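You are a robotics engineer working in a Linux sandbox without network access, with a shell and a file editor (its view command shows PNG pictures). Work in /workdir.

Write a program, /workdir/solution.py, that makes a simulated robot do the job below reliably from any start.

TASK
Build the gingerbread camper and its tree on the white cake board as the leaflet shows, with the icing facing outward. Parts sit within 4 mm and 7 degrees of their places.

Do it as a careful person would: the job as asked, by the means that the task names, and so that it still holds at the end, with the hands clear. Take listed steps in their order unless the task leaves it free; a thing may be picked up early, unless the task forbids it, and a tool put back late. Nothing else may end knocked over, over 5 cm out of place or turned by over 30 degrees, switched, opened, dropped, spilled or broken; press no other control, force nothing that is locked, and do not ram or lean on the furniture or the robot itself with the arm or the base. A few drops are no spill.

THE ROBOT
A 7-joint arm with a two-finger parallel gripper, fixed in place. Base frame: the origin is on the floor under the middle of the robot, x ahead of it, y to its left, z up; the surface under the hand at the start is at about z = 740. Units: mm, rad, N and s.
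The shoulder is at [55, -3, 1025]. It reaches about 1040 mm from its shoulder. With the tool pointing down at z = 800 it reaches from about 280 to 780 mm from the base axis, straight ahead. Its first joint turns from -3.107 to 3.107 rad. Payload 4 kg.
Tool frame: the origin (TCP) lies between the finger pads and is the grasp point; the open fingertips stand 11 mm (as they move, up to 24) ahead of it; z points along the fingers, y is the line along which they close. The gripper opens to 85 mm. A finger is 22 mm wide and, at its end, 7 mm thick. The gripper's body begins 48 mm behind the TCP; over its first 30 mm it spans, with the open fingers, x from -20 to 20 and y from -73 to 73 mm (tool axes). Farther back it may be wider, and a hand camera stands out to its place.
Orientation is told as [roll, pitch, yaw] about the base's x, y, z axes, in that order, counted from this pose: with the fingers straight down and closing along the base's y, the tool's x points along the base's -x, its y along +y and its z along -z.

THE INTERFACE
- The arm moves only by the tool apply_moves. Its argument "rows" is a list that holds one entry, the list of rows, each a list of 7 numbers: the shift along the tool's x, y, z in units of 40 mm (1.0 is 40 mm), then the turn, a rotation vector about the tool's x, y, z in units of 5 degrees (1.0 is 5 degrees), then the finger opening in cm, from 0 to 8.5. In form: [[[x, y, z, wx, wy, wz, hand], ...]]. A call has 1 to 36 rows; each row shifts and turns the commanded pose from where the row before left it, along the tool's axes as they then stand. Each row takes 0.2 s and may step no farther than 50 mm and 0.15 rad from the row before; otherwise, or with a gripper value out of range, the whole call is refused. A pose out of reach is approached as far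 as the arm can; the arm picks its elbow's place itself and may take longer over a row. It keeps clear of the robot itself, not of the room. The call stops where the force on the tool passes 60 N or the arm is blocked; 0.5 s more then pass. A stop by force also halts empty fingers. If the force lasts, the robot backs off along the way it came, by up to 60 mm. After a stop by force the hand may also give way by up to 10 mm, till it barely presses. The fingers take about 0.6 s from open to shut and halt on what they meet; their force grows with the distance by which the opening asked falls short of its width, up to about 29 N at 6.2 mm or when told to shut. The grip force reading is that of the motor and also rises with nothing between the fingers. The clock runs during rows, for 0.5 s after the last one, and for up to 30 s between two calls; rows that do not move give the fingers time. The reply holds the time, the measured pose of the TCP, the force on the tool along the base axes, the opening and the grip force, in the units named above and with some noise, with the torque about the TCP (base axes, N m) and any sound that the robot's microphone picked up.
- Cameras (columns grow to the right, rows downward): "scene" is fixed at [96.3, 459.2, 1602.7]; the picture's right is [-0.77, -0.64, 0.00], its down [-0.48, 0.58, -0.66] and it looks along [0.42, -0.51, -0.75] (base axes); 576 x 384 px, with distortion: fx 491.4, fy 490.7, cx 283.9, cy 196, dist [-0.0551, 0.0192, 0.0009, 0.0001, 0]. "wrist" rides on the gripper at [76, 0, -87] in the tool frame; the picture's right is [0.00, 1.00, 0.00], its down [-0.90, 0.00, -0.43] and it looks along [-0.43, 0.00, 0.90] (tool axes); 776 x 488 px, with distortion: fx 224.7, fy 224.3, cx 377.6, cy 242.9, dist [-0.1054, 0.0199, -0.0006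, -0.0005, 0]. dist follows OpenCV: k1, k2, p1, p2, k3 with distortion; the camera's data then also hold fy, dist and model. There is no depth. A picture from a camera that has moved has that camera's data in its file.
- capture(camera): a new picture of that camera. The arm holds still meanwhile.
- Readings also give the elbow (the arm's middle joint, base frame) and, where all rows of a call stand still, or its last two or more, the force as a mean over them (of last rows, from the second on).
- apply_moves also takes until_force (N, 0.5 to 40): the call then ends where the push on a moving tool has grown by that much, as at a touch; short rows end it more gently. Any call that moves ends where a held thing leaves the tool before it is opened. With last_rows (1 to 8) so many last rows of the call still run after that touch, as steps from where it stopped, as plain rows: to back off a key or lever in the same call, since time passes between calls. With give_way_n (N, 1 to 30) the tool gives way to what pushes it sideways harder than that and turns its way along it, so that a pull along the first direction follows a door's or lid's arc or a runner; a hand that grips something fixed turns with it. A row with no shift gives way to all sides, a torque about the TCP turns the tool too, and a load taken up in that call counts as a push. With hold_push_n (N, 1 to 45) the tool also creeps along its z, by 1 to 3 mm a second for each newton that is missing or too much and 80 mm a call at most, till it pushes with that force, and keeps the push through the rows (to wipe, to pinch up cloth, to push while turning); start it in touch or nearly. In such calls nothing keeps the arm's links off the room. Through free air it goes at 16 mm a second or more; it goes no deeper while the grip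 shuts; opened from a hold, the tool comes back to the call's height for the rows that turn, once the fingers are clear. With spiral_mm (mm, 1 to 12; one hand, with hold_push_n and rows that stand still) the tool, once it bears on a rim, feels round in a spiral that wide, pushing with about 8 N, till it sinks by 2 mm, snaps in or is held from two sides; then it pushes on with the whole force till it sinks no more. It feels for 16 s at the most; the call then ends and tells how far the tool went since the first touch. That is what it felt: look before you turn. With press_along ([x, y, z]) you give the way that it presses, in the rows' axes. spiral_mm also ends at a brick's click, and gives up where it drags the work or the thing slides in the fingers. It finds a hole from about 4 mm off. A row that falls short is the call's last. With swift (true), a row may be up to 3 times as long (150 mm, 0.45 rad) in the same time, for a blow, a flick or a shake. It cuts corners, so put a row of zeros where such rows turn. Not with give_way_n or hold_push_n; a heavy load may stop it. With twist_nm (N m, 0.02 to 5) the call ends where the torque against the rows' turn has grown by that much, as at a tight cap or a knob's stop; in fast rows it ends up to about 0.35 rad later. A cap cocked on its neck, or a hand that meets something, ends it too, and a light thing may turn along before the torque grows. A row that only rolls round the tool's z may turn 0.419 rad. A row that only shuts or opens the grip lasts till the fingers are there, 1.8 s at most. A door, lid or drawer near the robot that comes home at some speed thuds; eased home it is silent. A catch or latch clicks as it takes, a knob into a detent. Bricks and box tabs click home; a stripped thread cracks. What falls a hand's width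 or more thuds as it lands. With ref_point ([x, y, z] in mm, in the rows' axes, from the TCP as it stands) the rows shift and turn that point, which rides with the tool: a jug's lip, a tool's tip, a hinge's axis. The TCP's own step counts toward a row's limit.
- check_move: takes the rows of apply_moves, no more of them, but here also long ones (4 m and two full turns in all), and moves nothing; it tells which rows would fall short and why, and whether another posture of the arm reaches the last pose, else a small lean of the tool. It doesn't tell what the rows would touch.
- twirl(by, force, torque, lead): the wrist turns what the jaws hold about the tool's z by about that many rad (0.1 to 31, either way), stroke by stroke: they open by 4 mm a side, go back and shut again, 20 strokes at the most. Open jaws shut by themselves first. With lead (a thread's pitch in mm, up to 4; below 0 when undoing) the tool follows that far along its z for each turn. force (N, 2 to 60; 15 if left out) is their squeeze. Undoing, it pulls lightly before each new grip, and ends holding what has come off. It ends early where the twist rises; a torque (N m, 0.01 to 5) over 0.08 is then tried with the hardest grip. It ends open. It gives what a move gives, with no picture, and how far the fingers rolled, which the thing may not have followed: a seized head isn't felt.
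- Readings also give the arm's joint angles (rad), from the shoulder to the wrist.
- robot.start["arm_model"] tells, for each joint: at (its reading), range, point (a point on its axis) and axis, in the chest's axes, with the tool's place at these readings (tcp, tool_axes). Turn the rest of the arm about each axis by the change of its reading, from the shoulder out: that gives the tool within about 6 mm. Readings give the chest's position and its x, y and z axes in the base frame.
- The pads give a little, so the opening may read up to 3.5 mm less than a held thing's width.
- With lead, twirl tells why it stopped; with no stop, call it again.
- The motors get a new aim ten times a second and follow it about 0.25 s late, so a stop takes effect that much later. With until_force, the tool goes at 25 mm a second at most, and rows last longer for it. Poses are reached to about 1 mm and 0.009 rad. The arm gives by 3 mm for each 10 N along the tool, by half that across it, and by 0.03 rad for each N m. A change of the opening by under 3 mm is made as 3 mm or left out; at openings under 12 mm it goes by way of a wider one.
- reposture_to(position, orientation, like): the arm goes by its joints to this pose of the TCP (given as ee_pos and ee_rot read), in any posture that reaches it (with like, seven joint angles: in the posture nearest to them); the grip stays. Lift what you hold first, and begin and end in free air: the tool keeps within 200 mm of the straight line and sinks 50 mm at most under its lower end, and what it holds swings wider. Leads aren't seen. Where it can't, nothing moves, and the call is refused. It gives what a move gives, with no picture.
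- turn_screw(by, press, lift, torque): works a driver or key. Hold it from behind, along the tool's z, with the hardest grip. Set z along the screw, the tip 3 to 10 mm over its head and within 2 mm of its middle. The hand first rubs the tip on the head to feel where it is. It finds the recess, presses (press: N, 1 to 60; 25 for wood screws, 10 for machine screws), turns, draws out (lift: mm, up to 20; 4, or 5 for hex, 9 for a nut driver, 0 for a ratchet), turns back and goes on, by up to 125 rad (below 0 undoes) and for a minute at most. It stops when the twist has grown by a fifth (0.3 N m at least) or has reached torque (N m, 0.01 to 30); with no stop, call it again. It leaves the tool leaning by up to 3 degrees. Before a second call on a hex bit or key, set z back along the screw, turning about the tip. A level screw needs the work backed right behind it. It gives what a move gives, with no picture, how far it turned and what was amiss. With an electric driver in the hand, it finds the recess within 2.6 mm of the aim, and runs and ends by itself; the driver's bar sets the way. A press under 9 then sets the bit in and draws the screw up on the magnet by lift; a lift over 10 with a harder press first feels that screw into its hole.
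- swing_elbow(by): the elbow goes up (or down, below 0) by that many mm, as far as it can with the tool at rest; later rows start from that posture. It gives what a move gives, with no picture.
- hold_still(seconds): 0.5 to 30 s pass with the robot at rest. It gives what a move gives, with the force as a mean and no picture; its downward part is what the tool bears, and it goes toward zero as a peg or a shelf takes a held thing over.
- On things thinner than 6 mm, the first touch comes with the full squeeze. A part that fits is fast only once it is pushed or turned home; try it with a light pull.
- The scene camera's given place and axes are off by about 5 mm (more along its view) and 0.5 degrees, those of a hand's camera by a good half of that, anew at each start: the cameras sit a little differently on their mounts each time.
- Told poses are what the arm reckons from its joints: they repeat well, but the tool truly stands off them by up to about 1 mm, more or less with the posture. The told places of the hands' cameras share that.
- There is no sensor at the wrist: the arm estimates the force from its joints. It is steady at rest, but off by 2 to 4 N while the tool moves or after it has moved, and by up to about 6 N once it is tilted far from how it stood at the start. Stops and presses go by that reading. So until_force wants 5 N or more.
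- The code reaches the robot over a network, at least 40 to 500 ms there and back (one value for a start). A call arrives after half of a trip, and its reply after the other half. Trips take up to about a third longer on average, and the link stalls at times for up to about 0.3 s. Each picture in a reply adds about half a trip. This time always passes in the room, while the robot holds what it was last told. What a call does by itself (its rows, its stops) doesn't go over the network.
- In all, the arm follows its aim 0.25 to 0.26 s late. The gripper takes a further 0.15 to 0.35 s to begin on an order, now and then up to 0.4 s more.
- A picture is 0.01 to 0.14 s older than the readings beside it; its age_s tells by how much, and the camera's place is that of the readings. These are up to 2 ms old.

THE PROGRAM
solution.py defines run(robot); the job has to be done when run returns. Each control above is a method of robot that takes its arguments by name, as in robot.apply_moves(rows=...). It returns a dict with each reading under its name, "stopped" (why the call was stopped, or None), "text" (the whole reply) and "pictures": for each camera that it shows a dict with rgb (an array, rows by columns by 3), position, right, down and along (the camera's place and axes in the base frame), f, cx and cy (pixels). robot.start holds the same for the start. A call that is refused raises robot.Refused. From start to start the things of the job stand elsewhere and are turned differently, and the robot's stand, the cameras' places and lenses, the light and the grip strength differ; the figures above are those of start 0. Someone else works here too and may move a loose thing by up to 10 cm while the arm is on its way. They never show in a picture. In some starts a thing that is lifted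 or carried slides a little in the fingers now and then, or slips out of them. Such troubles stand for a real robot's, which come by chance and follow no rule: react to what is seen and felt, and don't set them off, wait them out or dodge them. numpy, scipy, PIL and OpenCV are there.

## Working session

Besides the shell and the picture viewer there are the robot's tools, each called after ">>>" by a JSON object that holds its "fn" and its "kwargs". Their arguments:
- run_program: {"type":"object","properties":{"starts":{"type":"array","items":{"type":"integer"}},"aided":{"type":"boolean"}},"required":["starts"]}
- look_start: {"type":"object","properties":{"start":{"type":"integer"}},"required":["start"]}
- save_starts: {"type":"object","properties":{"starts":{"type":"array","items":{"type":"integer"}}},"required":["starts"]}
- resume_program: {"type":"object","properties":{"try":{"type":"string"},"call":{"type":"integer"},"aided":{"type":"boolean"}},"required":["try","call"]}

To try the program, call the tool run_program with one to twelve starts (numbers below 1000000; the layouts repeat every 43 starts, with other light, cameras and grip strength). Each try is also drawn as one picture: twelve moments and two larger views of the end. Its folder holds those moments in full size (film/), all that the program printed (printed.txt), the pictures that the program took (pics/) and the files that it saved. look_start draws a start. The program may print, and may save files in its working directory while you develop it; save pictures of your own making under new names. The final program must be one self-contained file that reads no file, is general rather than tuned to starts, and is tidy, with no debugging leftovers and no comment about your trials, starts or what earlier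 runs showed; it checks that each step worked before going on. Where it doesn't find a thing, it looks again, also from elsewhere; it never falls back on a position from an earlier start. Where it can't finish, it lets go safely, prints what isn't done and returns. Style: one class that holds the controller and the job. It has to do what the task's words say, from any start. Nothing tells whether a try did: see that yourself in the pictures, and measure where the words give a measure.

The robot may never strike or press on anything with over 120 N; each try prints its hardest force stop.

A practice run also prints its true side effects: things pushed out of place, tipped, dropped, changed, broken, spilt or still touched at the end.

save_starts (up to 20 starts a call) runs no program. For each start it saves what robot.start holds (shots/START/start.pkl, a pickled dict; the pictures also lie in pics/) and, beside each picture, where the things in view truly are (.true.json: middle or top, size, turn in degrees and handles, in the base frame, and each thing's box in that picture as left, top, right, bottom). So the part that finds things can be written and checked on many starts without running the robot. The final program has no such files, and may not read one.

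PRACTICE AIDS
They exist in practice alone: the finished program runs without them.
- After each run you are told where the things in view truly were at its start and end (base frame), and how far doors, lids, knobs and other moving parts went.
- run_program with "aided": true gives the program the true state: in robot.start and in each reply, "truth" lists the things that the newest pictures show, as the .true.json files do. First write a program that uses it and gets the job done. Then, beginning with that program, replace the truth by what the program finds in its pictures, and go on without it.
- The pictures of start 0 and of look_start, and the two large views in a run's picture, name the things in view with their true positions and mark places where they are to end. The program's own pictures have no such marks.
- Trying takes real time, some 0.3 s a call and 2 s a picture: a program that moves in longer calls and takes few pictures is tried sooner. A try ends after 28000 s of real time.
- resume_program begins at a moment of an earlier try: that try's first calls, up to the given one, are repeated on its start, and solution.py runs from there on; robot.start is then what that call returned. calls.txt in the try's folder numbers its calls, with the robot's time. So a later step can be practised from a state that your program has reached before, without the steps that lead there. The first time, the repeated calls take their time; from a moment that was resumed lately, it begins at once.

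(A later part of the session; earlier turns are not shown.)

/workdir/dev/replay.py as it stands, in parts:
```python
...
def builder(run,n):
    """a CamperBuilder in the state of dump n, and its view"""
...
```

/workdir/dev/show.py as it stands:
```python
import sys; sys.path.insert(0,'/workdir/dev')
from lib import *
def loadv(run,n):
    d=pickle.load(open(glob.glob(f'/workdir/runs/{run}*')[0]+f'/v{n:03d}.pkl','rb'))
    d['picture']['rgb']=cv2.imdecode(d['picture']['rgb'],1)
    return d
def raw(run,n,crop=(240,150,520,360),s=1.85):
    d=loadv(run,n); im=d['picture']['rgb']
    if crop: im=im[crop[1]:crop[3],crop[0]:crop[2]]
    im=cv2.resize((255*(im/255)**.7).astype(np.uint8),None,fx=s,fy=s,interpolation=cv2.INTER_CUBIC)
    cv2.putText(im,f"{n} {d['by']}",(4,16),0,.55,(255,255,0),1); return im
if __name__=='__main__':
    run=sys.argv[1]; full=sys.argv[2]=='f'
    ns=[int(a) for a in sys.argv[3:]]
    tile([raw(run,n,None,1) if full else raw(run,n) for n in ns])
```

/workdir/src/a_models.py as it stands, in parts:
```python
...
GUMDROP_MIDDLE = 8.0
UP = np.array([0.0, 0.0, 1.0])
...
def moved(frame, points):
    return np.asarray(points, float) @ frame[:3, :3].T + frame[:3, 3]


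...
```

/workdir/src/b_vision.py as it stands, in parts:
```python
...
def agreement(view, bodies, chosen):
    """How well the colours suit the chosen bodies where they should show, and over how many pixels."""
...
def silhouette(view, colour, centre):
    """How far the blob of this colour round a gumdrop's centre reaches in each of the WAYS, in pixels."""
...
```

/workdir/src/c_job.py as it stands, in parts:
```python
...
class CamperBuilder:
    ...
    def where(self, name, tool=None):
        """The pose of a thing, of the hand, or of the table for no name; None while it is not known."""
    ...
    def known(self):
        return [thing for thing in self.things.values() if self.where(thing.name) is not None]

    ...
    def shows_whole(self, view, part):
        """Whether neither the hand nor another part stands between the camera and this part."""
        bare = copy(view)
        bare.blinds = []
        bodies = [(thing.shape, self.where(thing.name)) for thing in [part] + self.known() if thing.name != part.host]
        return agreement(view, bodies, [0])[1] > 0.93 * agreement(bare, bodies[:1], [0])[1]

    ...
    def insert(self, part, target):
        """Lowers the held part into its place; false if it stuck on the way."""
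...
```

```bash
cd /workdir && cat src/a_models.py src/b_vision.py
```

```text
"""Builds the gingerbread camper and its tree on the cake board.

Lengths are in mm. A pose is a 4 x 4 matrix. Every thing of the kit has a shape model, which
is fitted to the edges in the wrist camera's pictures; that camera is calibrated on the board.
"""
from contextlib import suppress
from copy import copy
from itertools import product
from types import SimpleNamespace

import cv2
import numpy as np
from scipy.linalg import eigh
from scipy.optimize import least_squares
from scipy.spatial.transform import Rotation

TABLE = 740.0
BASE_HEIGHT = 22.0
GUMDROP_MIDDLE = 8.0
UP = np.array([0.0, 0.0, 1.0])

# For each kind of surface: its colour, and how far log(R/G), log(B/G) and log(brightness) stray.
COLOURS = {
    "table": ((135, 139, 118), (0.06, 0.07, 0.30)),
    "white": ((220, 217, 200), (0.08, 0.08, 0.22)),
    "wood": ((168, 141, 95), (0.06, 0.10, 0.32)),
    "cookie": ((116, 68, 41), (0.12, 0.14, 0.40)),
    "chocolate": ((58, 45, 36), (0.12, 0.12, 0.38)),
    "groove": ((70, 54, 34), (0.10, 0.14, 0.40)),
    "slot": ((84, 79, 69), (0.09, 0.09, 0.38)),
    "red": ((165, 52, 42), (0.28, 0.16, 0.38)),
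    "yellow": ((186, 150, 32), (0.10, 0.40, 0.38)),
    "green": ((54, 122, 50), (0.20, 0.20, 0.38)),
    "fir": ((54, 86, 44), (0.15, 0.15, 0.42)),
    "blue": ((112, 142, 150), (0.13, 0.11, 0.35)),
    "hand": ((34, 33, 30), (0.10, 0.10, 0.40)),
}
COLOUR_INDEX = {name: index for index, name in enumerate(COLOURS)}
PALETTE, PALETTE_SPREAD = np.array(list(COLOURS.values()), np.float32).transpose(1, 0, 2)


def pose(x=0.0, y=0.0, z=0.0, yaw=0.0, pitch=0.0, roll=0.0):
    """A pose from a place and angles in degrees: yaw, then pitch and roll about its own axes."""
    result = np.eye(4)
    result[:3, :3] = Rotation.from_euler("ZYX", [yaw, pitch, roll], degrees=True).as_matrix()
    result[:3, 3] = x, y, z
    return result


def nudge(vector):
    """A pose from a shift and a rotation vector in degrees."""
    result = np.eye(4)
    result[:3, :3] = cv2.Rodrigues(np.radians(np.asarray(vector[3:6], float)))[0]
    result[:3, 3] = vector[:3]
    return result


def difference(first, second):
    """The nudge that leads from the first pose to the second, in the first one's axes."""
    step = np.linalg.inv(first) @ second
    return np.r_[step[:3, 3], Rotation.from_matrix(step[:3, :3]).as_rotvec(degrees=True)]


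def moved(frame, points):
    return np.asarray(points, float) @ frame[:3, :3].T + frame[:3, 3]


def shifted(frame, shift):
    result = frame.copy()
    result[:3, 3] += shift
    return result


def tilt_of(frame):
    """The angle between a pose's z and the upright, in degrees."""
    return np.degrees(np.arccos(np.clip(frame[2, 2], -1, 1)))


def bearing_of(vector):
    return np.degrees(np.arctan2(vector[1], vector[0]))


def rectangle(x, y, width, height):
    return np.array([(-1, -1), (1, -1), (1, 1), (-1, 1)]) * (width / 2, height / 2) + (x, y)


def arc(x, y, radius, first, last, count):
    angles = np.radians(np.linspace(first, last, count))
    return np.c_[x + radius * np.cos(angles), y + radius * np.sin(angles)]


def circle(radius, count=20):
    return arc(0, 0, radius, 0, 360, count + 1)[:-1]


def mirrored(right_half):
    half = np.asarray(right_half, float)
    return np.vstack([half, half[::-1] * (-1, 1)])


def patch(outline, level, colour, layer=0.0):
    """A flat face; layer lifts it in the depth test alone, to paint it over its ground."""
    return [(np.c_[outline, np.full(len(outline), float(level))], colour, layer)]


def band(lower, upper, colour):
    return [(np.array([lower[i - 1], lower[i], upper[i], upper[i - 1]]), colour, 0.0)
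            for i in range(len(lower))]


def prism(outline, low, high, colour):
    bottom, top = patch(outline, low, colour)[0][0], patch(outline, high, colour)[0][0]
    return [(top, colour, 0.0), (bottom[::-1], colour, 0.0)] + band(bottom, top, colour)


def lathe(profile, colour, x=0.0, y=0.0, count=12):
    loops = [patch(circle(radius, count) + (x, y), level, colour)[0][0] for radius, level in profile]
    return [face for pair in zip(loops, loops[1:]) for face in band(*pair, colour)]


def placed(frame, faces):
    return [(moved(frame, corners), colour, layer) for corners, colour, layer in faces]


def upright(faces):
    """Stands a flat drawing on its edge, with its upper face toward -y."""
    return placed(pose(roll=90), faces)


def make_shape(faces, smooth=False):
    """Prepares faces for drawing, and lays sample points along their edges."""
    loops, normals, samples = [], [], []
    for index, (corners, _, _) in enumerate(faces):
        following = np.roll(corners, -1, axis=0)
        normal = np.cross(corners, following).sum(axis=0)
        normals.append(normal / np.linalg.norm(normal))
        loop = []
        for start, end in zip(corners, following):
            length = np.linalg.norm(end - start)
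            along = (end - start) / length
            loop.extend(np.linspace(start, end, int(length // 10) + 1, endpoint=False))
            count = max(1, round(length / (2.0 if length < 12 else 3.5)))
            outward = np.cross(along, normals[-1])
            samples.extend(np.r_[start + along * length * (k + 0.5) / count, along, outward, index]
                           for k in range(count))
        loops.append(np.array(loop))
    samples = np.array(samples)
    return SimpleNamespace(
        corners=np.vstack(loops), ends=np.cumsum([0] + [len(loop) for loop in loops]),
        normals=np.array(normals), colours=np.array([COLOUR_INDEX[face[1]] for face in faces]),
        layers=np.array([face[2] for face in faces]), points=samples[:, :3],
        alongs=samples[:, 3:6], outwards=samples[:, 6:9], faces=samples[:, 9].astype(int), smooth=smooth)


def board_faces():
    slots = [(-59, 52.5, 41.4, 12), (-59, -52.5, 41.4, 12), (-37, 37, 61, 7.7), (-37, -37, 61, 7.7),
             (-99, 0, 7.7, 37), (25, 0, 7.7, 37), (93, 0, 37, 7.7)]
    faces = prism(rectangle(0, 0, 280, 170), -BASE_HEIGHT, 0, "white") + patch(rectangle(0, -77.9, 260, 5.8), 0.2, "red")
    return faces + [face for slot in slots for face in patch(rectangle(*slot), -2, "slot", 2.2)]


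def holder_faces(width, depth, grooves):
    faces = prism(rectangle(0, 0, width, depth), -BASE_HEIGHT, 0, "wood")
    return faces + [face for groove in grooves for face in patch(rectangle(*groove), 0, "groove", 0.2)]


def pane(x, y, width, height, colour):
    return (patch(rectangle(x, y, width + 5, height + 5), 4, "white", 0.1)
            + patch(rectangle(x, y, width, height), 4, colour, 0.2))


def side_faces(panes):
    def rounded(inset):
        return np.vstack([arc(66, 16, 16 - inset, -90, 0, 4), arc(48, 48, 34 - inset, 0, 90, 7)])

    outline = mirrored([(30, -12), (30, 0), *rounded(0), (15, 82), (15, 91)])
    faces = prism(outline, -3.5, 3.5, "cookie")
    faces += patch(mirrored(rounded(3.5)), 4, "white") + patch(mirrored(rounded(6.5)), 4, "cookie", 0.05)
    return upright(faces + [face for item in panes for face in pane(*item)])


def wheel_faces():
    faces = (prism(circle(21.6), -5.4, -1.3, "chocolate") + prism(circle(21.6), 1.3, 5.4, "chocolate")
             + lathe([(21.4, -1.3), (21.4, 1.3)], "white", count=20))
    hub = patch(circle(8.1), 5.7, "white")
    return upright(faces + hub + placed(pose(roll=180), hub))


def roof_faces():
    faces = prism(rectangle(0, 0, 146, 100), 0, 7, "cookie")
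    faces += patch(rectangle(0, 0, 143, 97), 7.5, "white") + patch(rectangle(0, 0, 137, 91), 7.5, "cookie", 0.1)
    faces += prism(rectangle(0, 0, 34, 26), 7, 23, "chocolate")
    for y in (-37, 37):
        faces += patch(rectangle(0, y, 32.5, 9), 7, "slot", 0.8)
    for x, y in RINGS.values():
        faces += lathe([(14, 7), (13.5, 10.5), (10.5, 10.5), (10, 7)], "white", x, y)
    return faces


def gumdrop_faces(colour):
    profile = [(0.5, 0), (9, 0), (8.5, 6), (7.9, 11), (6.8, 15), (4.7, 17.6), (2.4, 19), (0.5, 19.4)]
    return lathe(profile, colour, count=16)


def hand_faces(opening):
    """A generous outline of the gripper, which hides part of every wrist picture."""
    inner, tip = opening / 2, fingertip(opening)
    pad = [(inner, tip + 1), (inner, tip - 40), (inner + 17, tip - 40), (inner + 9, tip + 1)]
    inner_link = [(inner + 1, tip - 38), (5, -80), (25, -80), (inner + 20, tip - 42)]
    outer_link = [(inner + 12, tip - 38), (50, -80), (78, -80), (inner + 36, tip - 42)]
    faces = placed(pose(yaw=90, roll=90), prism(np.array(pad), -12, 12, "hand")
                   + prism(np.array(inner_link), -20, 20, "hand") + prism(np.array(outer_link), -14, 14, "hand"))
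    return faces + placed(pose(yaw=180), faces) + prism(rectangle(0, 0, 70, 80), -85, -66, "hand")


def fingertip(opening):
    """How far the fingertips stand ahead of the TCP."""
    return 24.0 - 13.0 * (opening / 85.0) ** 2.5


WAYS = circle(1, 24)
RINGS = {"yellow": (50, 22), "green": (50, -22), "red": (-50, 0)}
END_OUTLINE = mirrored([(18, -12), (18, 0), (32, 0), (32, 75)])
TREE_BOUGHS = [(34, 0), (22, 30), (27, 30), (16, 58), (20, 58)]
FORKED_OUTLINE = mirrored([(18, -12), (18, 0), *TREE_BOUGHS, (13, 72), (4, 72), (4, 36)])
POINTED_OUTLINE = mirrored([(4, 36), (4, 0), *TREE_BOUGHS, (3, 94)])
SHAPES = {name: make_shape(faces, smooth="gumdrop" in name) for name, faces in {
    "board": board_faces(),
    "large holder": holder_faces(190, 200, [(0, 0, 65, 11), (0, -75, 65, 11), (48, 75, 41, 11), (-48, 75, 41, 11)]),
    "small holder": holder_faces(180, 150, [(-46, -10, 43, 14), (46, -10, 43, 14), (-46, 45, 41, 11), (46, 45, 73, 11)]),
    "wheel": wheel_faces(),
    "end wall": upright(prism(END_OUTLINE, -3.5, 3.5, "cookie") + pane(0, 51.5, 42, 23, "blue")),
    "window side": side_faces([(-34, 54, 44, 24, "blue"), (34, 54, 44, 24, "blue")]),
    "door side": side_faces([(-30, 54, 50, 23, "blue"), (34, 37, 27, 54, "red")]),
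    "roof": roof_faces(),
    "forked tree": upright(prism(FORKED_OUTLINE, -3.5, 3.5, "fir")),
    "pointed tree": upright(prism(POINTED_OUTLINE, -3.5, 3.5, "fir")),
    **{f"{colour} gumdrop": gumdrop_faces(colour) for colour in RINGS},
}.items()}


def make_view(picture, correction=np.eye(4)):
    """A picture with its camera's pose; the correction is the camera's true place on its mount."""
    told = np.eye(4)
    told[:3, :3] = Rotation.from_matrix(
        np.array([picture["right"], picture["down"], picture["along"]], float).T).as_matrix()
    told[:3, 3] = picture["position"]
    matrix = np.array([[picture["f"], 0, picture["cx"]],
                       [0, picture.get("fy", picture["f"]), picture["cy"]], [0, 0, 1.0]])
    image = cv2.GaussianBlur(np.asarray(picture["rgb"], np.float32), (0, 0), 0.7)
    return SimpleNamespace(told=told, camera=told @ correction, matrix=matrix, image=image,
                           lens=np.array(picture.get("dist", np.zeros(5)), float), blinds=[], tool=None,
                           likeness=None)


def project(view, points, camera=None):
    """Pixels and depths of points."""
    camera = view.camera if camera is None else camera
    local = (points - camera[:3, 3]) @ camera[:3, :3]
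    sideways = np.linalg.norm(local[..., :2], axis=-1)
    flat = local[..., :2] / np.maximum(local[..., 2], sideways / 3.0 + 1e-6)[..., None]
    x, y = flat[..., 0], flat[..., 1]
    k1, k2, p1, p2, k3 = view.lens
    square = x * x + y * y
    gain = 1 + square * (k1 + square * (k2 + square * k3))
    bent = np.stack([x * gain + 2 * p1 * x * y + p2 * (square + 2 * x * x),
                     y * gain + 2 * p2 * x * y + p1 * (square + 2 * y * y)], axis=-1)
    return bent * np.diag(view.matrix)[:2] + view.matrix[:2, 2], local[..., 2]


def sample(image, pixels, border=0.0):
    pixels = np.asarray(pixels, np.float32)
    return cv2.remap(image, pixels[..., 0], pixels[..., 1], cv2.INTER_LINEAR,
                     borderMode=cv2.BORDER_CONSTANT, borderValue=(border,) * 4)


RAY_TABLES = {}


def pixel_rays(view):
    """The ray of every pixel in the camera's axes, scaled to a depth of one."""
    key = view.matrix.tobytes()
    if key not in RAY_TABLES:
        rows, columns = view.image.shape[:2]
        grid = np.stack(np.meshgrid(np.arange(columns), np.arange(rows)), axis=-1).astype(np.float32)
        flat = cv2.undistortPointsIter(grid.reshape(-1, 1, 2), view.matrix, view.lens, None, None,
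                                       (cv2.TERM_CRITERIA_COUNT, 20, 0))
        RAY_TABLES[key] = np.dstack([flat.reshape(rows, columns, 2), np.ones((rows, columns), np.float32)])
    return RAY_TABLES[key]


def render(view, bodies):
    """What the camera should see of (shape, pose) pairs: per pixel the body, face, colour and depth."""
    rays = pixel_rays(view)
    size = np.array(rays.shape[1::-1])
    depth = np.full(rays.shape[:2], 1e5, np.float32)
    label = np.zeros(rays.shape[:2], np.int32)
    table = [(-1, -1, COLOUR_INDEX["table"], 1.0)]
    for number, (shape, frame) in enumerate(bodies + view.blinds):
        corners = moved(frame, shape.corners)
        pixels, depths = project(view, corners)
        normals = shape.normals @ frame[:3, :3].T
        offsets = ((corners[shape.ends[:-1]] - view.camera[:3, 3]) * normals).sum(axis=1) + shape.layers
        for face in np.flatnonzero(offsets < 0):
            span = slice(shape.ends[face], shape.ends[face + 1])
            low = np.maximum(np.floor(pixels[span].min(axis=0)), 0).astype(int)
            high = np.minimum(np.ceil(pixels[span].max(axis=0)) + 1, size).astype(int)
            if (high <= low).any() or depths[span].max() < 5:
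                continue
            box = np.s_[low[1]:high[1], low[0]:high[0]]
            mask = np.zeros(depth[box].shape, np.uint8)
            cv2.fillPoly(mask, [np.round((pixels[span] - low) * 16).astype(np.int32)], 1, shift=4)
            slope = rays[box] @ (normals[face] @ view.camera[:3, :3]).astype(np.float32)
            here = np.clip(offsets[face] / np.minimum(slope, -1e-4), 1, depths[span].max())
            nearer = (mask > 0) & (here < depth[box])
            depth[box][nearer] = here[nearer]
            label[box][nearer] = len(table)
            table.append((number, face, shape.colours[face], 0.65 + 0.35 * normals[face, 2]))
    body, face, colour, shade = np.array(table).T
    return SimpleNamespace(label=label, depth=depth, body=body.astype(int), face=face.astype(int),
                           colour=colour.astype(int), paint=PALETTE[colour.astype(int)] * shade[:, None])


def outline_of(view, shape, frame):
    """Edge samples for a smooth convex shape, which has no edges but its outline in this view."""
    pixels = project(view, moved(frame, shape.corners))[0]
    hull = cv2.convexHull(pixels.astype(np.float32), returnPoints=False)[:, 0]
    hull = np.r_[hull, hull[0]]
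    ways = np.r_[0, np.linalg.norm(np.diff(pixels[hull], axis=0), axis=1).cumsum()]
    ticks = np.arange(0, ways[-1] + 1e-6, 2.0)
    points = np.stack([np.interp(ticks, ways, column) for column in shape.corners[hull].T], axis=1)
    alongs = np.diff(shape.corners[hull], axis=0)[np.searchsorted(ways[1:-1], ticks)]
    return SimpleNamespace(points=points, alongs=alongs, outwards=points - shape.corners.mean(axis=0),
                           faces=np.full(len(points), -1), layers=np.zeros(1))


def visible_edges(view, drawn, number, shape, frame):
    """The edge samples of one drawn body that show, with the colour step to expect across them."""
    smooth = shape.smooth
    shape = outline_of(view, shape, frame) if smooth else shape
    points = moved(frame, shape.points)
    pixels, depths = project(view, points)
    along = project(view, points + 0.3 * shape.alongs @ frame[:3, :3].T)[0] - pixels
    outwards = shape.outwards @ frame[:3, :3].T
    across = np.c_[-along[:, 1], along[:, 0]] / (np.linalg.norm(along, axis=1, keepdims=True) + 1e-9)
    across *= np.sign(((project(view, points + 0.3 * outwards)[0] - pixels) * across).sum(axis=1))[:, None]
    size = np.array(drawn.label.shape[::-1])
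    keep = (depths > 20) & (pixels > 6).all(axis=1) & (pixels < size - 7).all(axis=1)

    def look_up(layer, distance):
        spot = np.clip(np.round(pixels + distance * across), 0, size - 1).astype(int)
        return layer[spot[:, 1], spot[:, 0]]

    inside, outside = look_up(drawn.label, -1.5), look_up(drawn.label, 2.0)
    keep &= (drawn.body[inside] == number) & ((drawn.face[inside] == shape.faces) | (shape.faces < 0))
    keep &= (drawn.body[outside] == number) | (look_up(drawn.depth, 2.0) > depths - 3)
    for distance in (-3.0, 3.0):
        keep &= drawn.colour[look_up(drawn.label, distance)] != COLOUR_INDEX["hand"]
    sight = view.camera[:3, 3] - points
    behind_rim = (sight * outwards).sum(axis=1) > 0.7 * sight[:, 2]
    keep &= ~(behind_rim & (shape.layers[shape.faces] > 2))
    step = drawn.paint[inside] - drawn.paint[outside]
    if smooth:
        shading = drawn.paint[inside] + drawn.paint[outside]
        step -= shading * ((step * shading).sum(axis=1) / (shading ** 2).sum(axis=1))[:, None]
    keep &= np.linalg.norm(step, axis=1) > 25
    same_stuff = drawn.colour[inside] == drawn.colour[outside]
    return SimpleNamespace(points=shape.points[keep], across=across[keep], step=step[keep],
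                           weight=np.where(same_stuff[keep], 0.5, 1.0))


def find_edges(view, pixels, edges, reach):
    """Searches across each expected edge for its colour step: the offsets in pixels, and which showed."""
    offsets = np.arange(-reach - 1, reach + 1.01, 0.5)
    strength = np.linalg.norm(edges.step, axis=1)
    profile = sample(view.image, pixels[:, None] + offsets[None, :, None] * edges.across[:, None])
    fall = profile[:, :-2] - profile[:, 2:]
    match = (fall * (edges.step / strength[:, None])[:, None]).sum(axis=2)
    score = np.minimum(match, 0.3 * strength[:, None] + 0.1 * match) * (1 - 0.4 * (offsets[1:-1] / reach) ** 2)
    peak = (match[:, 1:-1] >= match[:, :-2]) & (match[:, 1:-1] > match[:, 2:])
    best = np.where(peak, score[:, 1:-1], -1e3).argmax(axis=1) + 1
    rows = np.arange(len(best))
    before, top, after = match[rows, best - 1], match[rows, best], match[rows, best + 1]
    found = peak[rows, best - 1] & (top > np.maximum(2.5, 0.04 * strength))
    return offsets[best + 1] + 0.25 * (before - after) / np.minimum(before - 2 * top + after, -1e-6), found


def fit_edges(views, arrange, fitted, spread, reaches, start=None):
    """Finds the parameters for which the model's edges meet those in the pictures.

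    arrange(parameters, view) gives the camera's pose and the (shape, pose) pairs; fitted tells
    which of them count. spread is how far each parameter is expected to lie from zero, and
    reaches are the search widths in pixels, one for each round. The result's share is the part
    of the edges that were met, and least_share that part for the worst supported freedom.
    """
    spread = np.asarray(spread, float)
    values = np.zeros(len(spread)) if start is None else np.array(start, float)
    groups, drawn_at = [], None

    def pixels_of(parameters):
        arranged = {id(view): arrange(parameters, view) for view in views}
        return [project(view, moved(arranged[id(view)][1][number][1], edges.points), arranged[id(view)][0])[0]
                for view, number, edges in groups]

    for reach in reaches:
        if drawn_at is None or max(np.abs(a - b).max() for a, b in zip(drawn_at, pixels_of(values))) > 1.5:
            groups = []
            for view in views:
                view.camera, bodies = arrange(values, view)
                drawn = render(view, bodies)
                groups += [(view, number, visible_edges(view, drawn, number, *bodies[number])) for number in fitted]
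            groups = [group for group in groups if len(group[2].points)]
            if not groups:
                return SimpleNamespace(values=values, share=0.0, least_share=0.0, count=0, doubt=spread)
            drawn_at = pixels_of(values)
        pixels = pixels_of(values)
        offsets, found = map(np.concatenate, zip(*(
            find_edges(view, spots, edges, reach) for (view, _, edges), spots in zip(groups, pixels))))
        across = np.vstack([edges.across for _, _, edges in groups])
        weight = np.concatenate([edges.weight for _, _, edges in groups])
        pixels = np.vstack(pixels)
        slopes = np.stack([((np.vstack(pixels_of(values + 0.01 * unit)) - pixels) * across).sum(axis=1) / 0.01
                           for unit in np.eye(len(values))], axis=1)
        step, misfit = np.zeros(len(values)), offsets
        for scale in np.geomspace(reach, max(0.5, reach / 6), 8):
            trust = found * weight / (1 + (misfit / scale) ** 2) ** 2
            normal = slopes.T @ (slopes * trust[:, None]) + np.diag(1 / spread ** 2)
            step = np.linalg.solve(normal, slopes.T @ (trust * offsets) - values / spread ** 2)
            misfit = offsets - slopes @ step
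        values = values + step
    for view in views:
        view.camera = arrange(values, view)[0]
    good = found & (np.abs(misfit) < 1.2)
    met, expected = (slopes.T @ (slopes * each[:, None]) + np.eye(len(values)) for each in (good * weight, weight))
    return SimpleNamespace(values=values, share=float((good * weight).sum() / weight.sum()), count=int(good.sum()),
                           least_share=eigh(met, expected)[0][0], doubt=np.sqrt(np.diag(np.linalg.inv(normal))))


def likeness(view):
    """For each kind of surface, a map of how well the pixels' colours suit it, from 0 to 1."""
    def traits(rgb):
        logs = np.log(rgb + 4)
        return np.stack([logs[..., 0] - logs[..., 1], logs[..., 2] - logs[..., 1],
                         np.log(rgb.mean(axis=-1) + 4)], axis=-1)

    if view.likeness is None:
        seen = traits(view.image)
        view.likeness = np.array([1 / (1 + ((((seen - centre) / spread) ** 2).sum(axis=-1) / 7) ** 2)
                                  for centre, spread in zip(traits(PALETTE), PALETTE_SPREAD)])
    return view.likeness


def agreement(view, bodies, chosen):
    """How well the colours suit the chosen bodies where they should show, and over how many pixels."""
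    drawn = render(view, bodies)
    rows, columns = np.nonzero(np.isin(drawn.body, chosen)[drawn.label])
    if not len(rows):
        return 0.0, 0
    colours = drawn.colour[drawn.label[rows, columns]]
    suits = likeness(view)[colours, rows, columns]
    counts = np.bincount(colours)
    return float(np.average(suits, weights=counts[colours] ** -0.5)), len(rows)


def landmarks(eye, bodies, frame):
    """Points of an assembly and of the table round it that show from the eye, and their colours."""
    sight = frame[:3, 3] - eye
    camera = pose(*eye, np.degrees(np.arctan2(sight[1], sight[0])),
                  np.degrees(np.arctan2(np.hypot(*sight[:2]), sight[2])))
    focal = np.floor(np.linalg.norm(sight) / 100) * 40 + 20
    view = SimpleNamespace(camera=camera, matrix=np.array([[focal, 0, 90], [0, focal, 90], [0, 0, 1]]),
                           lens=np.zeros(5), image=np.zeros((181, 181)), blinds=[])
    drawn = render(view, [(shape, frame @ seat) for shape, seat in bodies])
    rays = pixel_rays(view) @ camera[:3, :3].T
    covered = (drawn.label > 0).astype(np.uint8)
    rim = cv2.dilate(covered, np.ones((13, 13))) > cv2.dilate(covered, np.ones((5, 5)))
    depth = np.where(covered, drawn.depth, (TABLE - eye[2]) / np.minimum(rays[..., 2], -0.05))
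    used = rim | (covered > 0)
    points, colours = (eye + rays * depth[..., None])[used], drawn.colour[drawn.label][used]
    chosen = []
    for colour in np.unique(colours):
        group = np.flatnonzero(colours == colour)
        chosen.extend(np.random.default_rng(0).permutation(group)[:int(min(len(group) ** 0.6, 35))])
    return moved(np.linalg.inv(frame), points[chosen]), colours[chosen]


def sweep(view, bodies, level, centre, radius, cell=5.0):
    """The likeliest poses, with their scores, of an assembly that stands at this level near the centre."""
    margin, size = int(260 / cell), int(2 * radius / cell) + 1
    ticks = (np.arange(size + 2 * margin) - margin) * cell - radius
    grid = np.stack(np.meshgrid(ticks, ticks, indexing="ij"), axis=-1) + centre[:2]
    hidden = render(view, []).label > 0
    suits = [cv2.dilate(np.where(hidden, np.float32(0.3), layer), np.ones((2, 2))) for layer in likeness(view)]
    yaws = np.arange(0, 360, 6)
    scores = np.zeros((len(yaws), size, size), np.float32)
    pixels, maps = {}, {}
    for score, yaw in zip(scores, yaws):
        if yaw % 18 == 0:
            points, colours = landmarks(view.camera[:3, 3], bodies, pose(*centre[:2], level, yaw + 6))
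        spots = np.clip(np.round(moved(pose(yaw=yaw), points)[:, :2] / cell).astype(int) + margin, 0, 2 * margin)
        heights = np.round(points[:, 2] / 7.5) * 7.5
        for colour in np.unique(colours):
            group, total = colours == colour, np.zeros((size, size), np.float32)
            for (i, j), height in zip(spots[group], heights[group]):
                if height not in pixels:
                    pixels[height] = project(view, np.dstack([grid, np.full(grid.shape[:2], level + height)]))[0]
                if (height, colour) not in maps:
                    maps[height, colour] = sample(suits[colour], pixels[height], 0.3)
                total += maps[height, colour][i:i + size, j:j + size]
            score += np.log1p(8 * total / group.sum()) * group.mean()
    found = []
    for _ in range(4):
        k, i, j = np.unravel_index(scores.argmax(), scores.shape)
        found.append((scores[k, i, j], pose(*grid[i + margin, j + margin], level, yaws[k])))
        scores[np.arange(k - 5, k + 6) % len(yaws), max(i - 10, 0):i + 11, max(j - 10, 0):j + 11] = 0
    return found


def silhouette(view, colour, centre):
    """How far the blob of this colour round a gumdrop's centre reaches in each of the WAYS, in pixels."""
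    pixel, depth = project(view, centre)
    grid = np.stack(np.meshgrid(*[np.linspace(-22, 22, 89)] * 2), axis=-1)
    pixels, radii = pixel + grid * view.matrix[0, 0] / depth, np.linalg.norm(grid, axis=-1)
    rgb = sample(view.image, pixels) + 1
    suits = sample(likeness(view)[COLOUR_INDEX[colour]], pixels) * (radii < 12)
    if suits.max() < 0.5:
        return None
    core = np.median(rgb[suits > 0.6 * suits.max()], axis=0)
    strange = np.linalg.norm(rgb / np.linalg.norm(rgb, axis=-1, keepdims=True) - core / np.linalg.norm(core), axis=-1)
    mask = (strange < 0.5 * np.percentile(strange[radii > 16], 30)) & (rgb.sum(axis=-1) > 0.4 * core.sum())
    labels = cv2.connectedComponents(cv2.morphologyEx(mask.astype(np.uint8), cv2.MORPH_OPEN, np.ones((5, 5))))[1]
    blob = (labels > 0) & (labels == np.bincount(labels[radii < 6]).argmax())
    return (pixels[blob] @ WAYS.T).max(axis=0) if 600 < blob.sum() < 2400 else None


def fit_silhouettes(blobs, shape, centre, floor):
    """The pose of a gumdrop that stands, leans or lies on this level, from (view, silhouette) pairs, and the misfit."""
    points = np.unique(shape.corners, axis=0) - GUMDROP_MIDDLE * UP

    def misfits(values, start):
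        frame = start @ nudge([*values[:5], 0])
        shown = np.maximum(moved(frame, points), (-np.inf, -np.inf, floor))
        gaps = [(project(view, shown)[0] @ WAYS.T).max(axis=0) + values[5] - blob for view, blob in blobs]
        return np.r_[np.concatenate(gaps), 3 * values[5], 30 * min(0, frame[2, 2] + 0.4)]

    starts = [pose(*centre)] + [pose(*centre, yaw, tilt) for tilt in (45, 95) for yaw in range(0, 360, 60)]
    fits = [least_squares(misfits, np.zeros(6), args=(start,), loss="soft_l1", f_scale=0.7,
                          x_scale=[1, 1, 1, 6, 6, 1], max_nfev=30) for start in starts]
    best = int(np.argmin([fit.cost for fit in fits]))
    log("   silhouettes", len(blobs), sorted({(round(f.cost / len(blobs), 1), *(s @ nudge([*f.x[:5], 0]))[:3, 2].round(1).tolist()) for f, s in zip(fits, starts)})[:4])  #DBG
    return starts[best] @ nudge([*fits[best].x[:5], 0]), np.abs(fits[best].fun).mean()
```

```bash
cd /workdir && sed -n 272,525p src/c_job.py
```

```text
        return min(np.linalg.norm(np.maximum(np.maximum(low - points, points - high), 0), axis=1).min(initial=99)
                   for low, high in hand_boxes(opening))

    # ---- seeing

    def match_readings(self, camera):
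        """Tells the camera's told place on the tool apart from the steady offset of the TCP's reading."""
        self.pose_pairs.append((shifted(self.tool(), -self.bias), camera))
        tools, cameras = np.array(self.pose_pairs).transpose(1, 0, 2, 3)
        terms = np.vstack([np.c_[tool[:3, :3], np.eye(3)] for tool in tools] + [np.c_[np.zeros((3, 3)), 0.3 * np.eye(3)]])
        values = np.linalg.lstsq(terms, np.r_[(cameras - tools)[:, :3, 3].ravel(), 0, 0, 0], rcond=None)[0]
        mount, self.bias = pose(*values[:3]), values[3:]
        mount[:3, :3] = Rotation.from_matrix((np.linalg.inv(tools) @ cameras)[:, :3, :3]).mean().as_matrix()
        return mount

    def look(self):
        reply = self.robot.capture(camera="wrist")
        picture = reply["pictures"]["wrist"]
        self.truth = reply.get("truth")  #DBG
        view = make_view(picture, self.correction)
        view.tool = view.told @ np.linalg.inv(self.match_readings(view.told))
        view.blinds = [(make_shape(hand_faces(self.reply["grip_width"])), view.tool)]
        self.dump(view, picture)  #DBG
        return view

    def dump(self, view, picture):  #DBG
        import pickle, sys  #DBG
        self.count = getattr(self, "count", 0) + 1  #DBG
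        state = {n: (t.host, t.seat) for n, t in self.things.items()}  #DBG
        view.number = self.count  #DBG
        picture = {**picture, "rgb": cv2.imencode(".png", picture["rgb"])[1]}  #DBG
        pickle.dump(dict(picture=picture, reply={k: v for k, v in self.reply.items() if k != "pictures"}, truth=self.truth, state=state, correction=self.correction, tool=view.tool, bias=self.bias, by=next(n for n in (sys._getframe(k).f_code.co_name for k in (3, 4)) if n != "look_from")), open(f"v{self.count:03d}.pkl", "wb"))  #DBG

    def refit(self, views, name, freedom, spread, reaches, pivot=None):
        """Fits a thing, with what rides on it, along some of the pivot's six freedoms; nothing is changed."""
        known = self.known()
        group = [name] + [rider.name for rider in self.riders(name)]
        chosen = [k for k, thing in enumerate(known) if thing.name in group]
        start = self.things[name].seat
        pivot = start if pivot is None else pivot
        offset = np.linalg.inv(pivot) @ start

        def seat_for(values):
            step = np.zeros(6)
            step[freedom] = values
            return pivot @ nudge(step) @ offset

        def arrange(values, view):
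            self.things[name].seat = seat_for(values)
            bodies = [(thing.shape, self.where(thing.name, view.tool)) for thing in known]
            self.things[name].seat = start
            return view.camera, bodies

        fit = fit_edges(views, arrange, chosen, spread, reaches)
        fit.seat = seat_for(fit.values)
        colours, areas = np.array([agreement(view, arrange(fit.values, view)[1], chosen) for view in views]).T
        fit.colour = colours @ areas / max(1, areas.sum())
        log(f"   v{getattr(views[-1], 'number', 0)} fit {name}: {fit.values.round(2)} +-{fit.doubt.round(2)} share {fit.share:.2f} n {fit.count} colour {fit.colour:.2f} area {areas.sum():.0f} least {fit.least_share:.2f}")  #DBG
        return fit

    def search(self, view, name, centres, radius):
        """The best pose for a thing on the table around these centres, and how well it fits."""
        level = TABLE if name == ROOF else TABLE + BASE_HEIGHT
        bodies = [(self.things[name].shape, np.eye(4))]
        bodies += [(rider.shape, rider.seat) for rider in self.things.values() if rider.host == name]
        view = copy(view)
        view.blinds = view.blinds + [(held.shape, self.where(held.name, view.tool)) for held in self.riders(HAND)]
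        found = [item for centre in centres for item in sweep(view, bodies, level, centre, radius)]
        best, best_merit = None, 0.0
        for _, guess in sorted(found, key=lambda item: -item[0])[:8]:
            def arrange(values, view, guess=guess):
                frame = guess @ pose(values[0], values[1], 0, values[2])
                return view.camera, [(shape, frame @ seat) for shape, seat in bodies]

            reaches = [5, 3, 2] if view.tool is None else [8, 5, 3, 2]
            fit = fit_edges([view], arrange, range(len(bodies)), [20, 20, 10], reaches)
            arranged = arrange(fit.values, view)[1]
            merit = fit.share * agreement(view, arranged, range(len(bodies)))[0] * min(1.0, fit.count / 150)
            if merit > best_merit:
                best, best_merit = arranged[0][1], merit
        log(f"   search {name}: {None if best is None else difference(np.eye(4), best).round(1)} merit {best_merit:.2f}")  #DBG
        return best, best_merit

    def heading_at(self, spot, turn):
        """The yaw of a tool over the spot whose camera side is turned this far from the outward way."""
        return bearing_of(spot[:2] - self.shoulder[:2]) + turn

    def look_from(self, spot, height, turn):
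        """A picture with the camera this high over the table, nearly above the spot."""
        tool = pose(*spot[:2], TABLE + height, self.heading_at(spot, turn), roll=180) @ pose(-60, 0, 87)
        if self.riders(HAND):
            tool[2, 3] = max(tool[2, 3], self.clear_height())
        for _ in range(3):
            if np.linalg.norm(tool[:2, 3] - self.shoulder[:2]) < 740:
                tool[:2, 3] += 0.5 * (spot[:2] - moved(self.eased(tool), [60, 0, -87])[:2])
        self.travel(self.eased(tool))
        return self.look()

    def find(self, name, hint=None):
        """Finds a thing that stands on the table: near the hint, by the scene camera, then all over."""
        def spots():
            if hint is not None:
                yield hint[:2], 300, 90
            guess, merit = self.search(make_view(self.robot.capture(camera="scene")["pictures"]["scene"]),
                                       name, WORK_AREA, 260)
            if merit > 0.2:
                yield guess[:2, 3], 300, -90
                yield guess[:2, 3], 380, 90
            for bearing in np.radians([-45, -75, -15, 15, -100]):
                yield self.shoulder[:2] + 560 * np.array([np.cos(bearing), np.sin(bearing)]), 420, 90

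        self.things[name].seat = None
        for spot, height, turn in spots():
            for _ in range(2):
                guess, merit = self.search(self.look_from(spot, height, turn), name, [spot], 0.7 * height)
                if merit < 0.3:
                    break
                if merit > 0.42 and np.linalg.norm(guess[:2, 3] - spot) < 110:
                    self.put(self.things[name], None, guess)
                    return
                spot, height = guess[:2, 3], 300
        raise RuntimeError(f"the {name} was not found")

    def track(self, view, name):
        """Updates a thing, and all that it stands on, from a picture; false if one is not near its known place."""
        if name is None:
            return True
        if not self.track(view, self.things[name].host):
            return False
        fit = self.refit([view], name, [0, 1, 5], [10, 10, 5], [8, 5, 3, 2])
        if fit.share < 0.5 or fit.least_share < 0.2 or fit.colour < 0.4 or fit.count < 30:
            return False
        if fit.doubt.max() > 0.35:
            if np.abs(fit.values).max() > 3:
                return False
            fit = self.refit([view], name, [0, 1, 5], [0.5, 0.5, 0.2], [3, 2])
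        self.things[name].seat = fit.seat
        return True

    def recheck(self, name):
        """Confirms where the thing on the table that carries this one stands, or finds it anew."""
        ground = self.ground_of(name)
        if ground is not None:
            spot = self.where(ground)[:2, 3]
            if not self.track(self.look_from(spot, 300, 90), ground):
                self.find(ground, spot)

    def sight(self, view, part):
        """Updates a part and what it stands on from a picture; false if it is not near its known place."""
        if part.sort == "roof":
            return self.track(view, ROOF)
        if not self.track(view, part.host):
            return False
        if part.sort != "gumdrop" or tilt_of(part.seat) > 1:
            return self.refit([view], part.name, [0, 1], [1, 1], [3, 2]).colour > 0.45
        fit = self.refit([view], part.name, [0, 1], [3, 3], [6, 4, 3, 2])
        if fit.colour > 0.6:
            part.seat = fit.seat
        return fit.colour > 0.6

    def spot_gumdrop(self, view, part):
        """Looks for a gumdrop among the blobs of its colour; true if it was found."""
        suits = likeness(view)[COLOUR_INDEX[part.kind.split()[0]]]
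        _, _, stats, centres = cv2.connectedComponentsWithStats((suits > 0.5).astype(np.uint8))
        eye, best = view.camera[:3, 3], (0.4, part.host, part.seat)
        for area, (column, row) in zip(stats[1:, cv2.CC_STAT_AREA], centres[1:].round().astype(int)):
            ray = view.camera[:3, :3] @ pixel_rays(view)[row, column]
            if area < 20 or ray[2] > -0.3:
                continue
            point, host = self.support_under(eye, ray, 10)
            if not 0.3 < area / (17 * view.matrix[0, 0] / ((point - eye) @ view.camera[:3, 2])) ** 2 < 2:
                continue
            self.put(part, host, pose(*(point - 10 * UP)))
            fit = self.refit([view], part.name, [0, 1], [4, 4], [4, 3, 2])
            if fit.colour * (0.5 + 0.5 * fit.share) > best[0]:
                best = fit.colour * (0.5 + 0.5 * fit.share), host, fit.seat
        _, part.host, part.seat = best
        return best[0] > 0.4

    def shows_whole(self, view, part):
        """Whether neither the hand nor another part stands between the camera and this part."""
        bare = copy(view)
        bare.blinds = []
        bodies = [(thing.shape, self.where(thing.name)) for thing in [part] + self.known() if thing.name != part.host]
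        return agreement(view, bodies, [0])[1] > 0.93 * agreement(bare, bodies[:1], [0])[1]

    def survey(self, part):
        """Tells from slanting views all round how a gumdrop stands, leans or lies; false if they disagree."""
        centre, floor = moved(self.where(part.name), GUMDROP_MIDDLE * UP), self.level_of(part.host)
        blobs = []
        for turn in (135, 80, 25, -25, -80, -135):
            for height in range(100, 220, 20):
                tool = self.eased(pose(*centre, self.heading_at(centre, turn)) @ pose(0.9 * height, 0, height)
                                  @ pose(pitch=25, roll=180) @ pose(-76, 0, 87))
                if self.clearance(shifted(tool, -25 * UP), self.opening, []) > 10:
                    break
            self.travel(tool)
            view = self.look()
            blob = silhouette(view, part.kind.split()[0], centre)
            if blob is not None and self.shows_whole(view, part):
                blobs.append((view, blob))
        if len(blobs) < 3:
            return False
        middle, misfit = fit_silhouettes(blobs, part.shape, centre, floor)
        log("   NOTE survey", middle[:3, 3].round(1), f"tilt {tilt_of(middle):.0f} toward {bearing_of(middle[:, 2]):.0f} misfit {misfit:.2f}")  #DBG
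        if misfit > 1.2:
            return False
        if tilt_of(middle) < 7:
            self.put(part, part.host, pose(*middle[:2, 3], floor))
        else:
            self.put(part, part.host, pose(*middle[:3, 3], bearing_of(middle[:, 2]), tilt_of(middle))
                     @ pose(z=-GUMDROP_MIDDLE))
        return True

    def locate(self, part):
        """Looks for a part that is not where it was, from several places."""
        loose = part.sort == "gumdrop"
        self.recheck(part.host if loose else part.name)
        last = self.where(part.name)[:2, 3]
        spots = [(last, 280, 90), (last, 280, -60), (last, 400, 0)]
        if loose:
            spots += [(self.where(name)[:2, 3], 400, turn) for name in (SMALL, BOARD, LARGE) for turn in (90, -90)]
        for spot in spots:
            view = self.look_from(*spot)
            if (self.spot_gumdrop(view, part) and self.survey(part)) if loose else self.sight(view, part):
                return
        if part.sort != "roof":
            raise RuntimeError(f"the {part.name} was not found")
        self.find(ROOF, last)

    def calibrate(self):
        """Finds the wrist camera's true place on its mount from views of the board at several turns."""
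        board = self.things[BOARD]

        def arrange(values, view):
            return view.told @ nudge(values[:6]), [(board.shape, board.seat @ pose(*values[6:8], 0, values[8]))]

        for _ in range(3):
            views = [self.look_from(moved(board.seat, [along, 0, 0]), height, turn) for along, height, turn in
                     ((0, 270, 135), (-50, 240, 60), (40, 240, -10), (-40, 240, -75), (20, 260, -140))]
            fit = fit_edges(views, arrange, [0], [4, 4, 5, 0.5, 0.5, 0.5, 15, 15, 5], [16, 12, 8, 5, 3, 2, 2])
            log("calibration", fit.values.round(2), fit.doubt.round(2), fit.share)  #DBG
            if fit.share > 0.9:
                self.correction, board.seat = nudge(fit.values[:6]), arrange(fit.values, views[0])[1][0][1]
                return
            self.find(BOARD, board.seat[:2, 3])
        raise RuntimeError("the wrist camera could not be calibrated on the board")

    # ---- planning

    def awkwardness(self, part, tool, rise):
        """A cost for working on the part with the tool at this pose and up to rise above it."""
        stretch = max(self.stretch(tool), self.stretch(shifted(tool, rise * UP)))
        cramp = max(0, -400 - self.stretch(tool))
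```

```bash
cd /workdir && cat tmp/g5.py; cat dev/mkres.py; cat tmp/x2.py; cat dev/mk.sh; cat dev/replay.py; ls; ls runs 2>/dev/null | tail -20
```

```text
import sys; sys.path.insert(0,'/workdir/dev')
from replay import *
for n in range(4,10):
    b,v,d=builder('039_start17',n); part=b.things['yellow gumdrop']
    bodies=[(t.shape,b.where(t.name)) for t in [part]+b.known() if t.name!=part.host]
    names=[t.name for t in [part]+b.known() if t.name!=part.host]+['hand']
    r=render(v,bodies); bare=copy(v); bare.blinds=[]; r0=render(bare,bodies[:1])
    print(part.host,part.seat[:3,3].round(1),{names[k]:int(c) for k,c in zip(*np.unique(r.body[r.label][r0.label>0],return_counts=True))})
"""dev only: solution.py that resumes from dump N of a run; prints the call number"""
import sys,pickle,base64,subprocess,re,glob
run,n=sys.argv[1],int(sys.argv[2]); extra=open(sys.argv[3]).read() if len(sys.argv)>3 else ''
subprocess.run(['/workdir/dev/mk.sh'])
d=pickle.load(open(f'/workdir/runs/{run}/v{n:03d}.pkl','rb'))
s=pickle.load(open(f"/workdir/shots/{int(run.split('start')[1])%43}/start.pkl",'rb'))
L=open(f'/workdir/runs/{run}/log.txt').read().split('\n'); step=None
for l in L:
    if l.startswith('STEP'): step=' '.join(l.split()[1:-1])
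    if re.match(rf'\s+v{n} ',l): break
blob=base64.b64encode(pickle.dumps(dict(state=d['state'],correction=d['correction'],bias=d.get('bias',0*d['correction'][0,:3]),reply=d['reply'],step=step,start={k:s[k] for k in ('arm_model','chest position')}))).decode()
open('/workdir/solution.py','a').write(f'''

def run(robot):
    import pickle, base64
    d = pickle.loads(base64.b64decode("{blob}"))
    b = CamperBuilder(SimpleNamespace(start={{**d["reply"], **d["start"]}}))
    b.robot, b.correction, b.bias = robot, d["correction"], d["bias"]
    b.aim = b.tool()
    for k, (h, s) in d["state"].items(): b.things[k].host, b.things[k].seat = h, s
    names = [p.name for p in b.parts]
    todo = b.parts[names.index(d["step"]):]
    for p in b.parts: p.done = p not in todo
    b.parts = todo
    b.find_kit = lambda: None
'''+''.join('    '+l+'\n' for l in extra.split('\n'))+'''
    b.build()
''')
caps=[l.split()[0] for l in open(f'/workdir/runs/{run}/calls.txt') if 'capture' in l]
print('step',step,'call',caps[n-1],'(if no scene pictures were taken)',len(caps),len(glob.glob(f'/workdir/runs/{run}/v*.pkl')))
b.parts = b.parts[:1]; b.review = lambda: None; log("inspect", b.inspect(b.parts[0]))
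#!/bin/bash
cd /workdir
if [ "$1" = final ]; then cat src/a_models.py src/b_vision.py src/c_job.py | grep -v '#DBG' | cat -s > /tmp/s.py; python3 - <<'P'
import re
s=''.join(l for f in ('a_models','b_vision','c_job') for l in open(f'/workdir/src/{f}.py') if '#DBG' not in l)
s=re.sub(r'\n\n\n+(    )',r'\n\n\1',s); s=re.sub(r'\n\n\n\n+','\n\n\n',s)
open('/workdir/solution.py','w').write(s)
P
else cat src/a_models.py src/b_vision.py src/c_job.py > solution.py; fi
python3 -m py_compile solution.py && wc -l solution.py
import sys; sys.path.insert(0,'/workdir/dev')
from show import *
import builtins
def log(*a): pass
import lib; lib.log=log
STARTS={}; M0=pose(76.3,0,-86.6,pitch=-25.5)@pose(yaw=90)
def builder(run,n):
    """a CamperBuilder in the state of dump n, and its view"""
    d=loadv(run,n)
    if 0 not in STARTS: STARTS[0]=pickle.load(open('/workdir/shots/0/start.pkl','rb'))
    b=CamperBuilder(SimpleNamespace(start=STARTS[0]))
    b.reply=d['reply']; b.correction=d['correction']
    for k,(h,s) in d['state'].items(): b.things[k].host,b.things[k].seat=h,s
    v=make_view(d['picture'],b.correction); v.tool=d.get('tool',v.told@np.linalg.inv(M0)); b.bias=d.get('bias',np.zeros(3))
    v.blinds=[(make_shape(hand_faces(b.reply["grip_width"])), v.tool)]; v.number=n
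    return b,v,d
def bodies_of(b,v): return [(t.shape,b.where(t.name,v.tool)) for t in b.known()]
__pycache__
dev
pics
runs
shots
solution.py
src
start0
tmp
032_start19
033_start19
034_start44
034_start45
034_start46
034_start47
034_start48
034_start49
034_start50
034_start51
034_start52
034_start53
034_start54
034_start55
035_start17
035_start45
036_start17
037_start17
038_start17
039_start17
```

```bash
cd /workdir && python3 - <<'P'
s=open('src/c_job.py').read()
old='''        bodies = [(thing.shape, self.where(thing.name)) for thing in [part] + self.known() if thing.name != part.host]
        return agreement(view, bodies, [0])[1] > 0.93 * agreement(bare, bodies[:1], [0])[1]
'''
new='''        others = [thing for thing in self.known() if thing.name not in (part.name, part.host)]
        bodies = [(thing.shape, self.where(thing.name)) for thing in [part] + others]
        return agreement(view, bodies, [0])[1] > 0.93 * agreement(bare, bodies[:1], [0])[1]
'''
assert old in s
open('src/c_job.py','w').write(s.replace(old,new))
P
dev/mk.sh; cat > tmp/g5.py <<'P'
import sys; sys.path.insert(0,'/workdir/dev')
from replay import *
for n in range(4,10):
    b,v,d=builder('039_start17',n); part=b.things['yellow gumdrop']
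    centre=moved(b.where(part.name),GUMDROP_MIDDLE*UP)
    print(n,b.shows_whole(v,part), silhouette(v,'yellow',centre) is not None)
P
python3 tmp/g5.py; cat runs/039_start17/log.txt | head -40
```

```text
1341 solution.py
4 True True
5 True True
6 True True
7 True True
8 True True
9 True True
   v1 fit yellow gumdrop: [-0.24 -0.39] +-[0.31 0.41] share 0.65 n 15 colour 0.98 area 555 least 0.48
   v2 fit cake board: [-0.16  0.46 -0.  ] +-[0.08 0.05 0.04] share 0.83 n 805 colour 0.86 area 36545 least 0.71
   v3 fit yellow gumdrop: [-1.54  0.17] +-[0.41 0.32] share 0.59 n 16 colour 0.98 area 493 least 0.55
   v10 fit yellow gumdrop: [0.73 2.63] +-[0.34 0.36] share 0.63 n 17 colour 0.98 area 494 least 0.52
   v10 fit yellow gumdrop: [-0.47 -2.36] +-[3.94 2.08] share 0.04 n 1 colour 0.50 area 198 least 0.11
   v10 fit yellow gumdrop: [0. 0.] +-[4. 4.] share 0.00 n 0 colour 0.49 area 191 least 0.11
   v10 fit yellow gumdrop: [ 2.01 -0.93] +-[1.69 3.64] share 0.18 n 2 colour 0.49 area 103 least 0.36
   v17 fit yellow gumdrop: [0.06 0.43] +-[0.83 0.81] share 0.50 n 8 colour 0.99 area 177 least 0.53
   v17 fit yellow gumdrop: [-0.03 -3.08] +-[1.14 1.49] share 0.33 n 7 colour 0.46 area 249 least 0.29
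   v17 fit yellow gumdrop: [-6.07 -1.34] +-[1.35 1.09] share 0.30 n 6 colour 0.48 area 129 least 0.38
   v17 fit yellow gumdrop: [ 1.19 -1.78] +-[3.52 2.82] share 0.05 n 1 colour 0.49 area 135 least 0.21
   v17 fit yellow gumdrop: [ 0.66 -0.65] +-[3.02 3.06] share 0.05 n 1 colour 0.50 area 142 least 0.22
   v17 fit yellow gumdrop: [-0.15  1.63] +-[3.23 1.88] share 0.11 n 2 colour 0.48 area 121 least 0.35
   v17 fit yellow gumdrop: [-1.14 -0.59] +-[1.54 0.91] share 0.44 n 8 colour 0.47 area 114 least 0.54
   v25 fit yellow gumdrop: [ 0.55 -1.16] +-[2.34 1.54] share 0.26 n 5 colour 0.50 area 110 least 0.27
   v25 fit yellow gumdrop: [0. 0.] +-[4. 4.] share 0.00 n 0 colour 0.49 area 105 least 0.21
   v25 fit yellow gumdrop: [0. 0.] +-[4. 4.] share 0.00 n 0 colour 0.47 area 4 least 0.00
   v26 fit yellow gumdrop: [-3.25 -1.03] +-[0.94 1.42] share 0.26 n 6 colour 0.49 area 225 least 0.23
   v26 fit yellow gumdrop: [-1.03 -4.03] +-[1.8  1.46] share 0.24 n 5 colour 0.50 area 243 least 0.19
   v26 fit yellow gumdrop: [ 0.12 -0.52] +-[0.92 0.72] share 0.50 n 10 colour 0.99 area 190 least 0.50
   v26 fit yellow gumdrop: [ 0.36 -2.69] +-[1.03 1.37] share 0.83 n 15 colour 0.76 area 104 least 0.80
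   v33 fit yellow gumdrop: [0.76 0.44] +-[0.76 0.72] share 0.63 n 12 colour 0.99 area 170 least 0.64
   v33 fit yellow gumdrop: [ 1.88 -2.12] +-[2.   1.48] share 0.19 n 3 colour 0.48 area 93 least 0.40
   v33 fit yellow gumdrop: [ 0.13 -0.32] +-[1.36 2.18] share 0.45 n 5 colour 0.51 area 73 least 0.57
   v33 fit yellow gumdrop: [ 0.9  -0.17] +-[2.17 2.49] share 0.25 n 4 colour 0.49 area 84 least 0.49
   v40 fit yellow gumdrop: [-2.05  1.37] +-[2.4  3.38] share 0.10 n 2 colour 0.50 area 136 least 0.16
   v40 fit yellow gumdrop: [2.58 3.08] +-[1.68 1.37] share 0.19 n 4 colour 0.51 area 146 least 0.21
   v40 fit yellow gumdrop: [-5.52 -0.21] +-[1.73 1.15] share 0.19 n 4 colour 0.47 area 144 least 0.27
   v40 fit yellow gumdrop: [0.45 0.69] +-[1.29 1.98] share 0.21 n 4 colour 0.50 area 118 least 0.25
   v40 fit yellow gumdrop: [ 1.43 -1.03] +-[2.02 2.68] share 0.21 n 4 colour 0.49 area 125 least 0.21
   v40 fit yellow gumdrop: [-1.29  0.33] +-[1.31 1.11] share 0.65 n 11 colour 0.91 area 150 least 0.62
   v40 fit yellow gumdrop: [-1.55  1.92] +-[3.42 2.13] share 0.56 n 5 colour 0.43 area 65 least 0.77
   v47 fit yellow gumdrop: [-0.58  0.39] +-[2.5  3.41] share 0.11 n 2 colour 0.50 area 111 least 0.25
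   v47 fit yellow gumdrop: [0.01 0.04] +-[4.   3.99] share 0.00 n 0 colour 0.49 area 62 least 0.47
```

```bash
cd /workdir && python3 dev/mkres.py 025_start17 77 tmp/x2.py
```

```text
1341 solution.py
step yellow gumdrop call 278 (if no scene pictures were taken) 110 110
```

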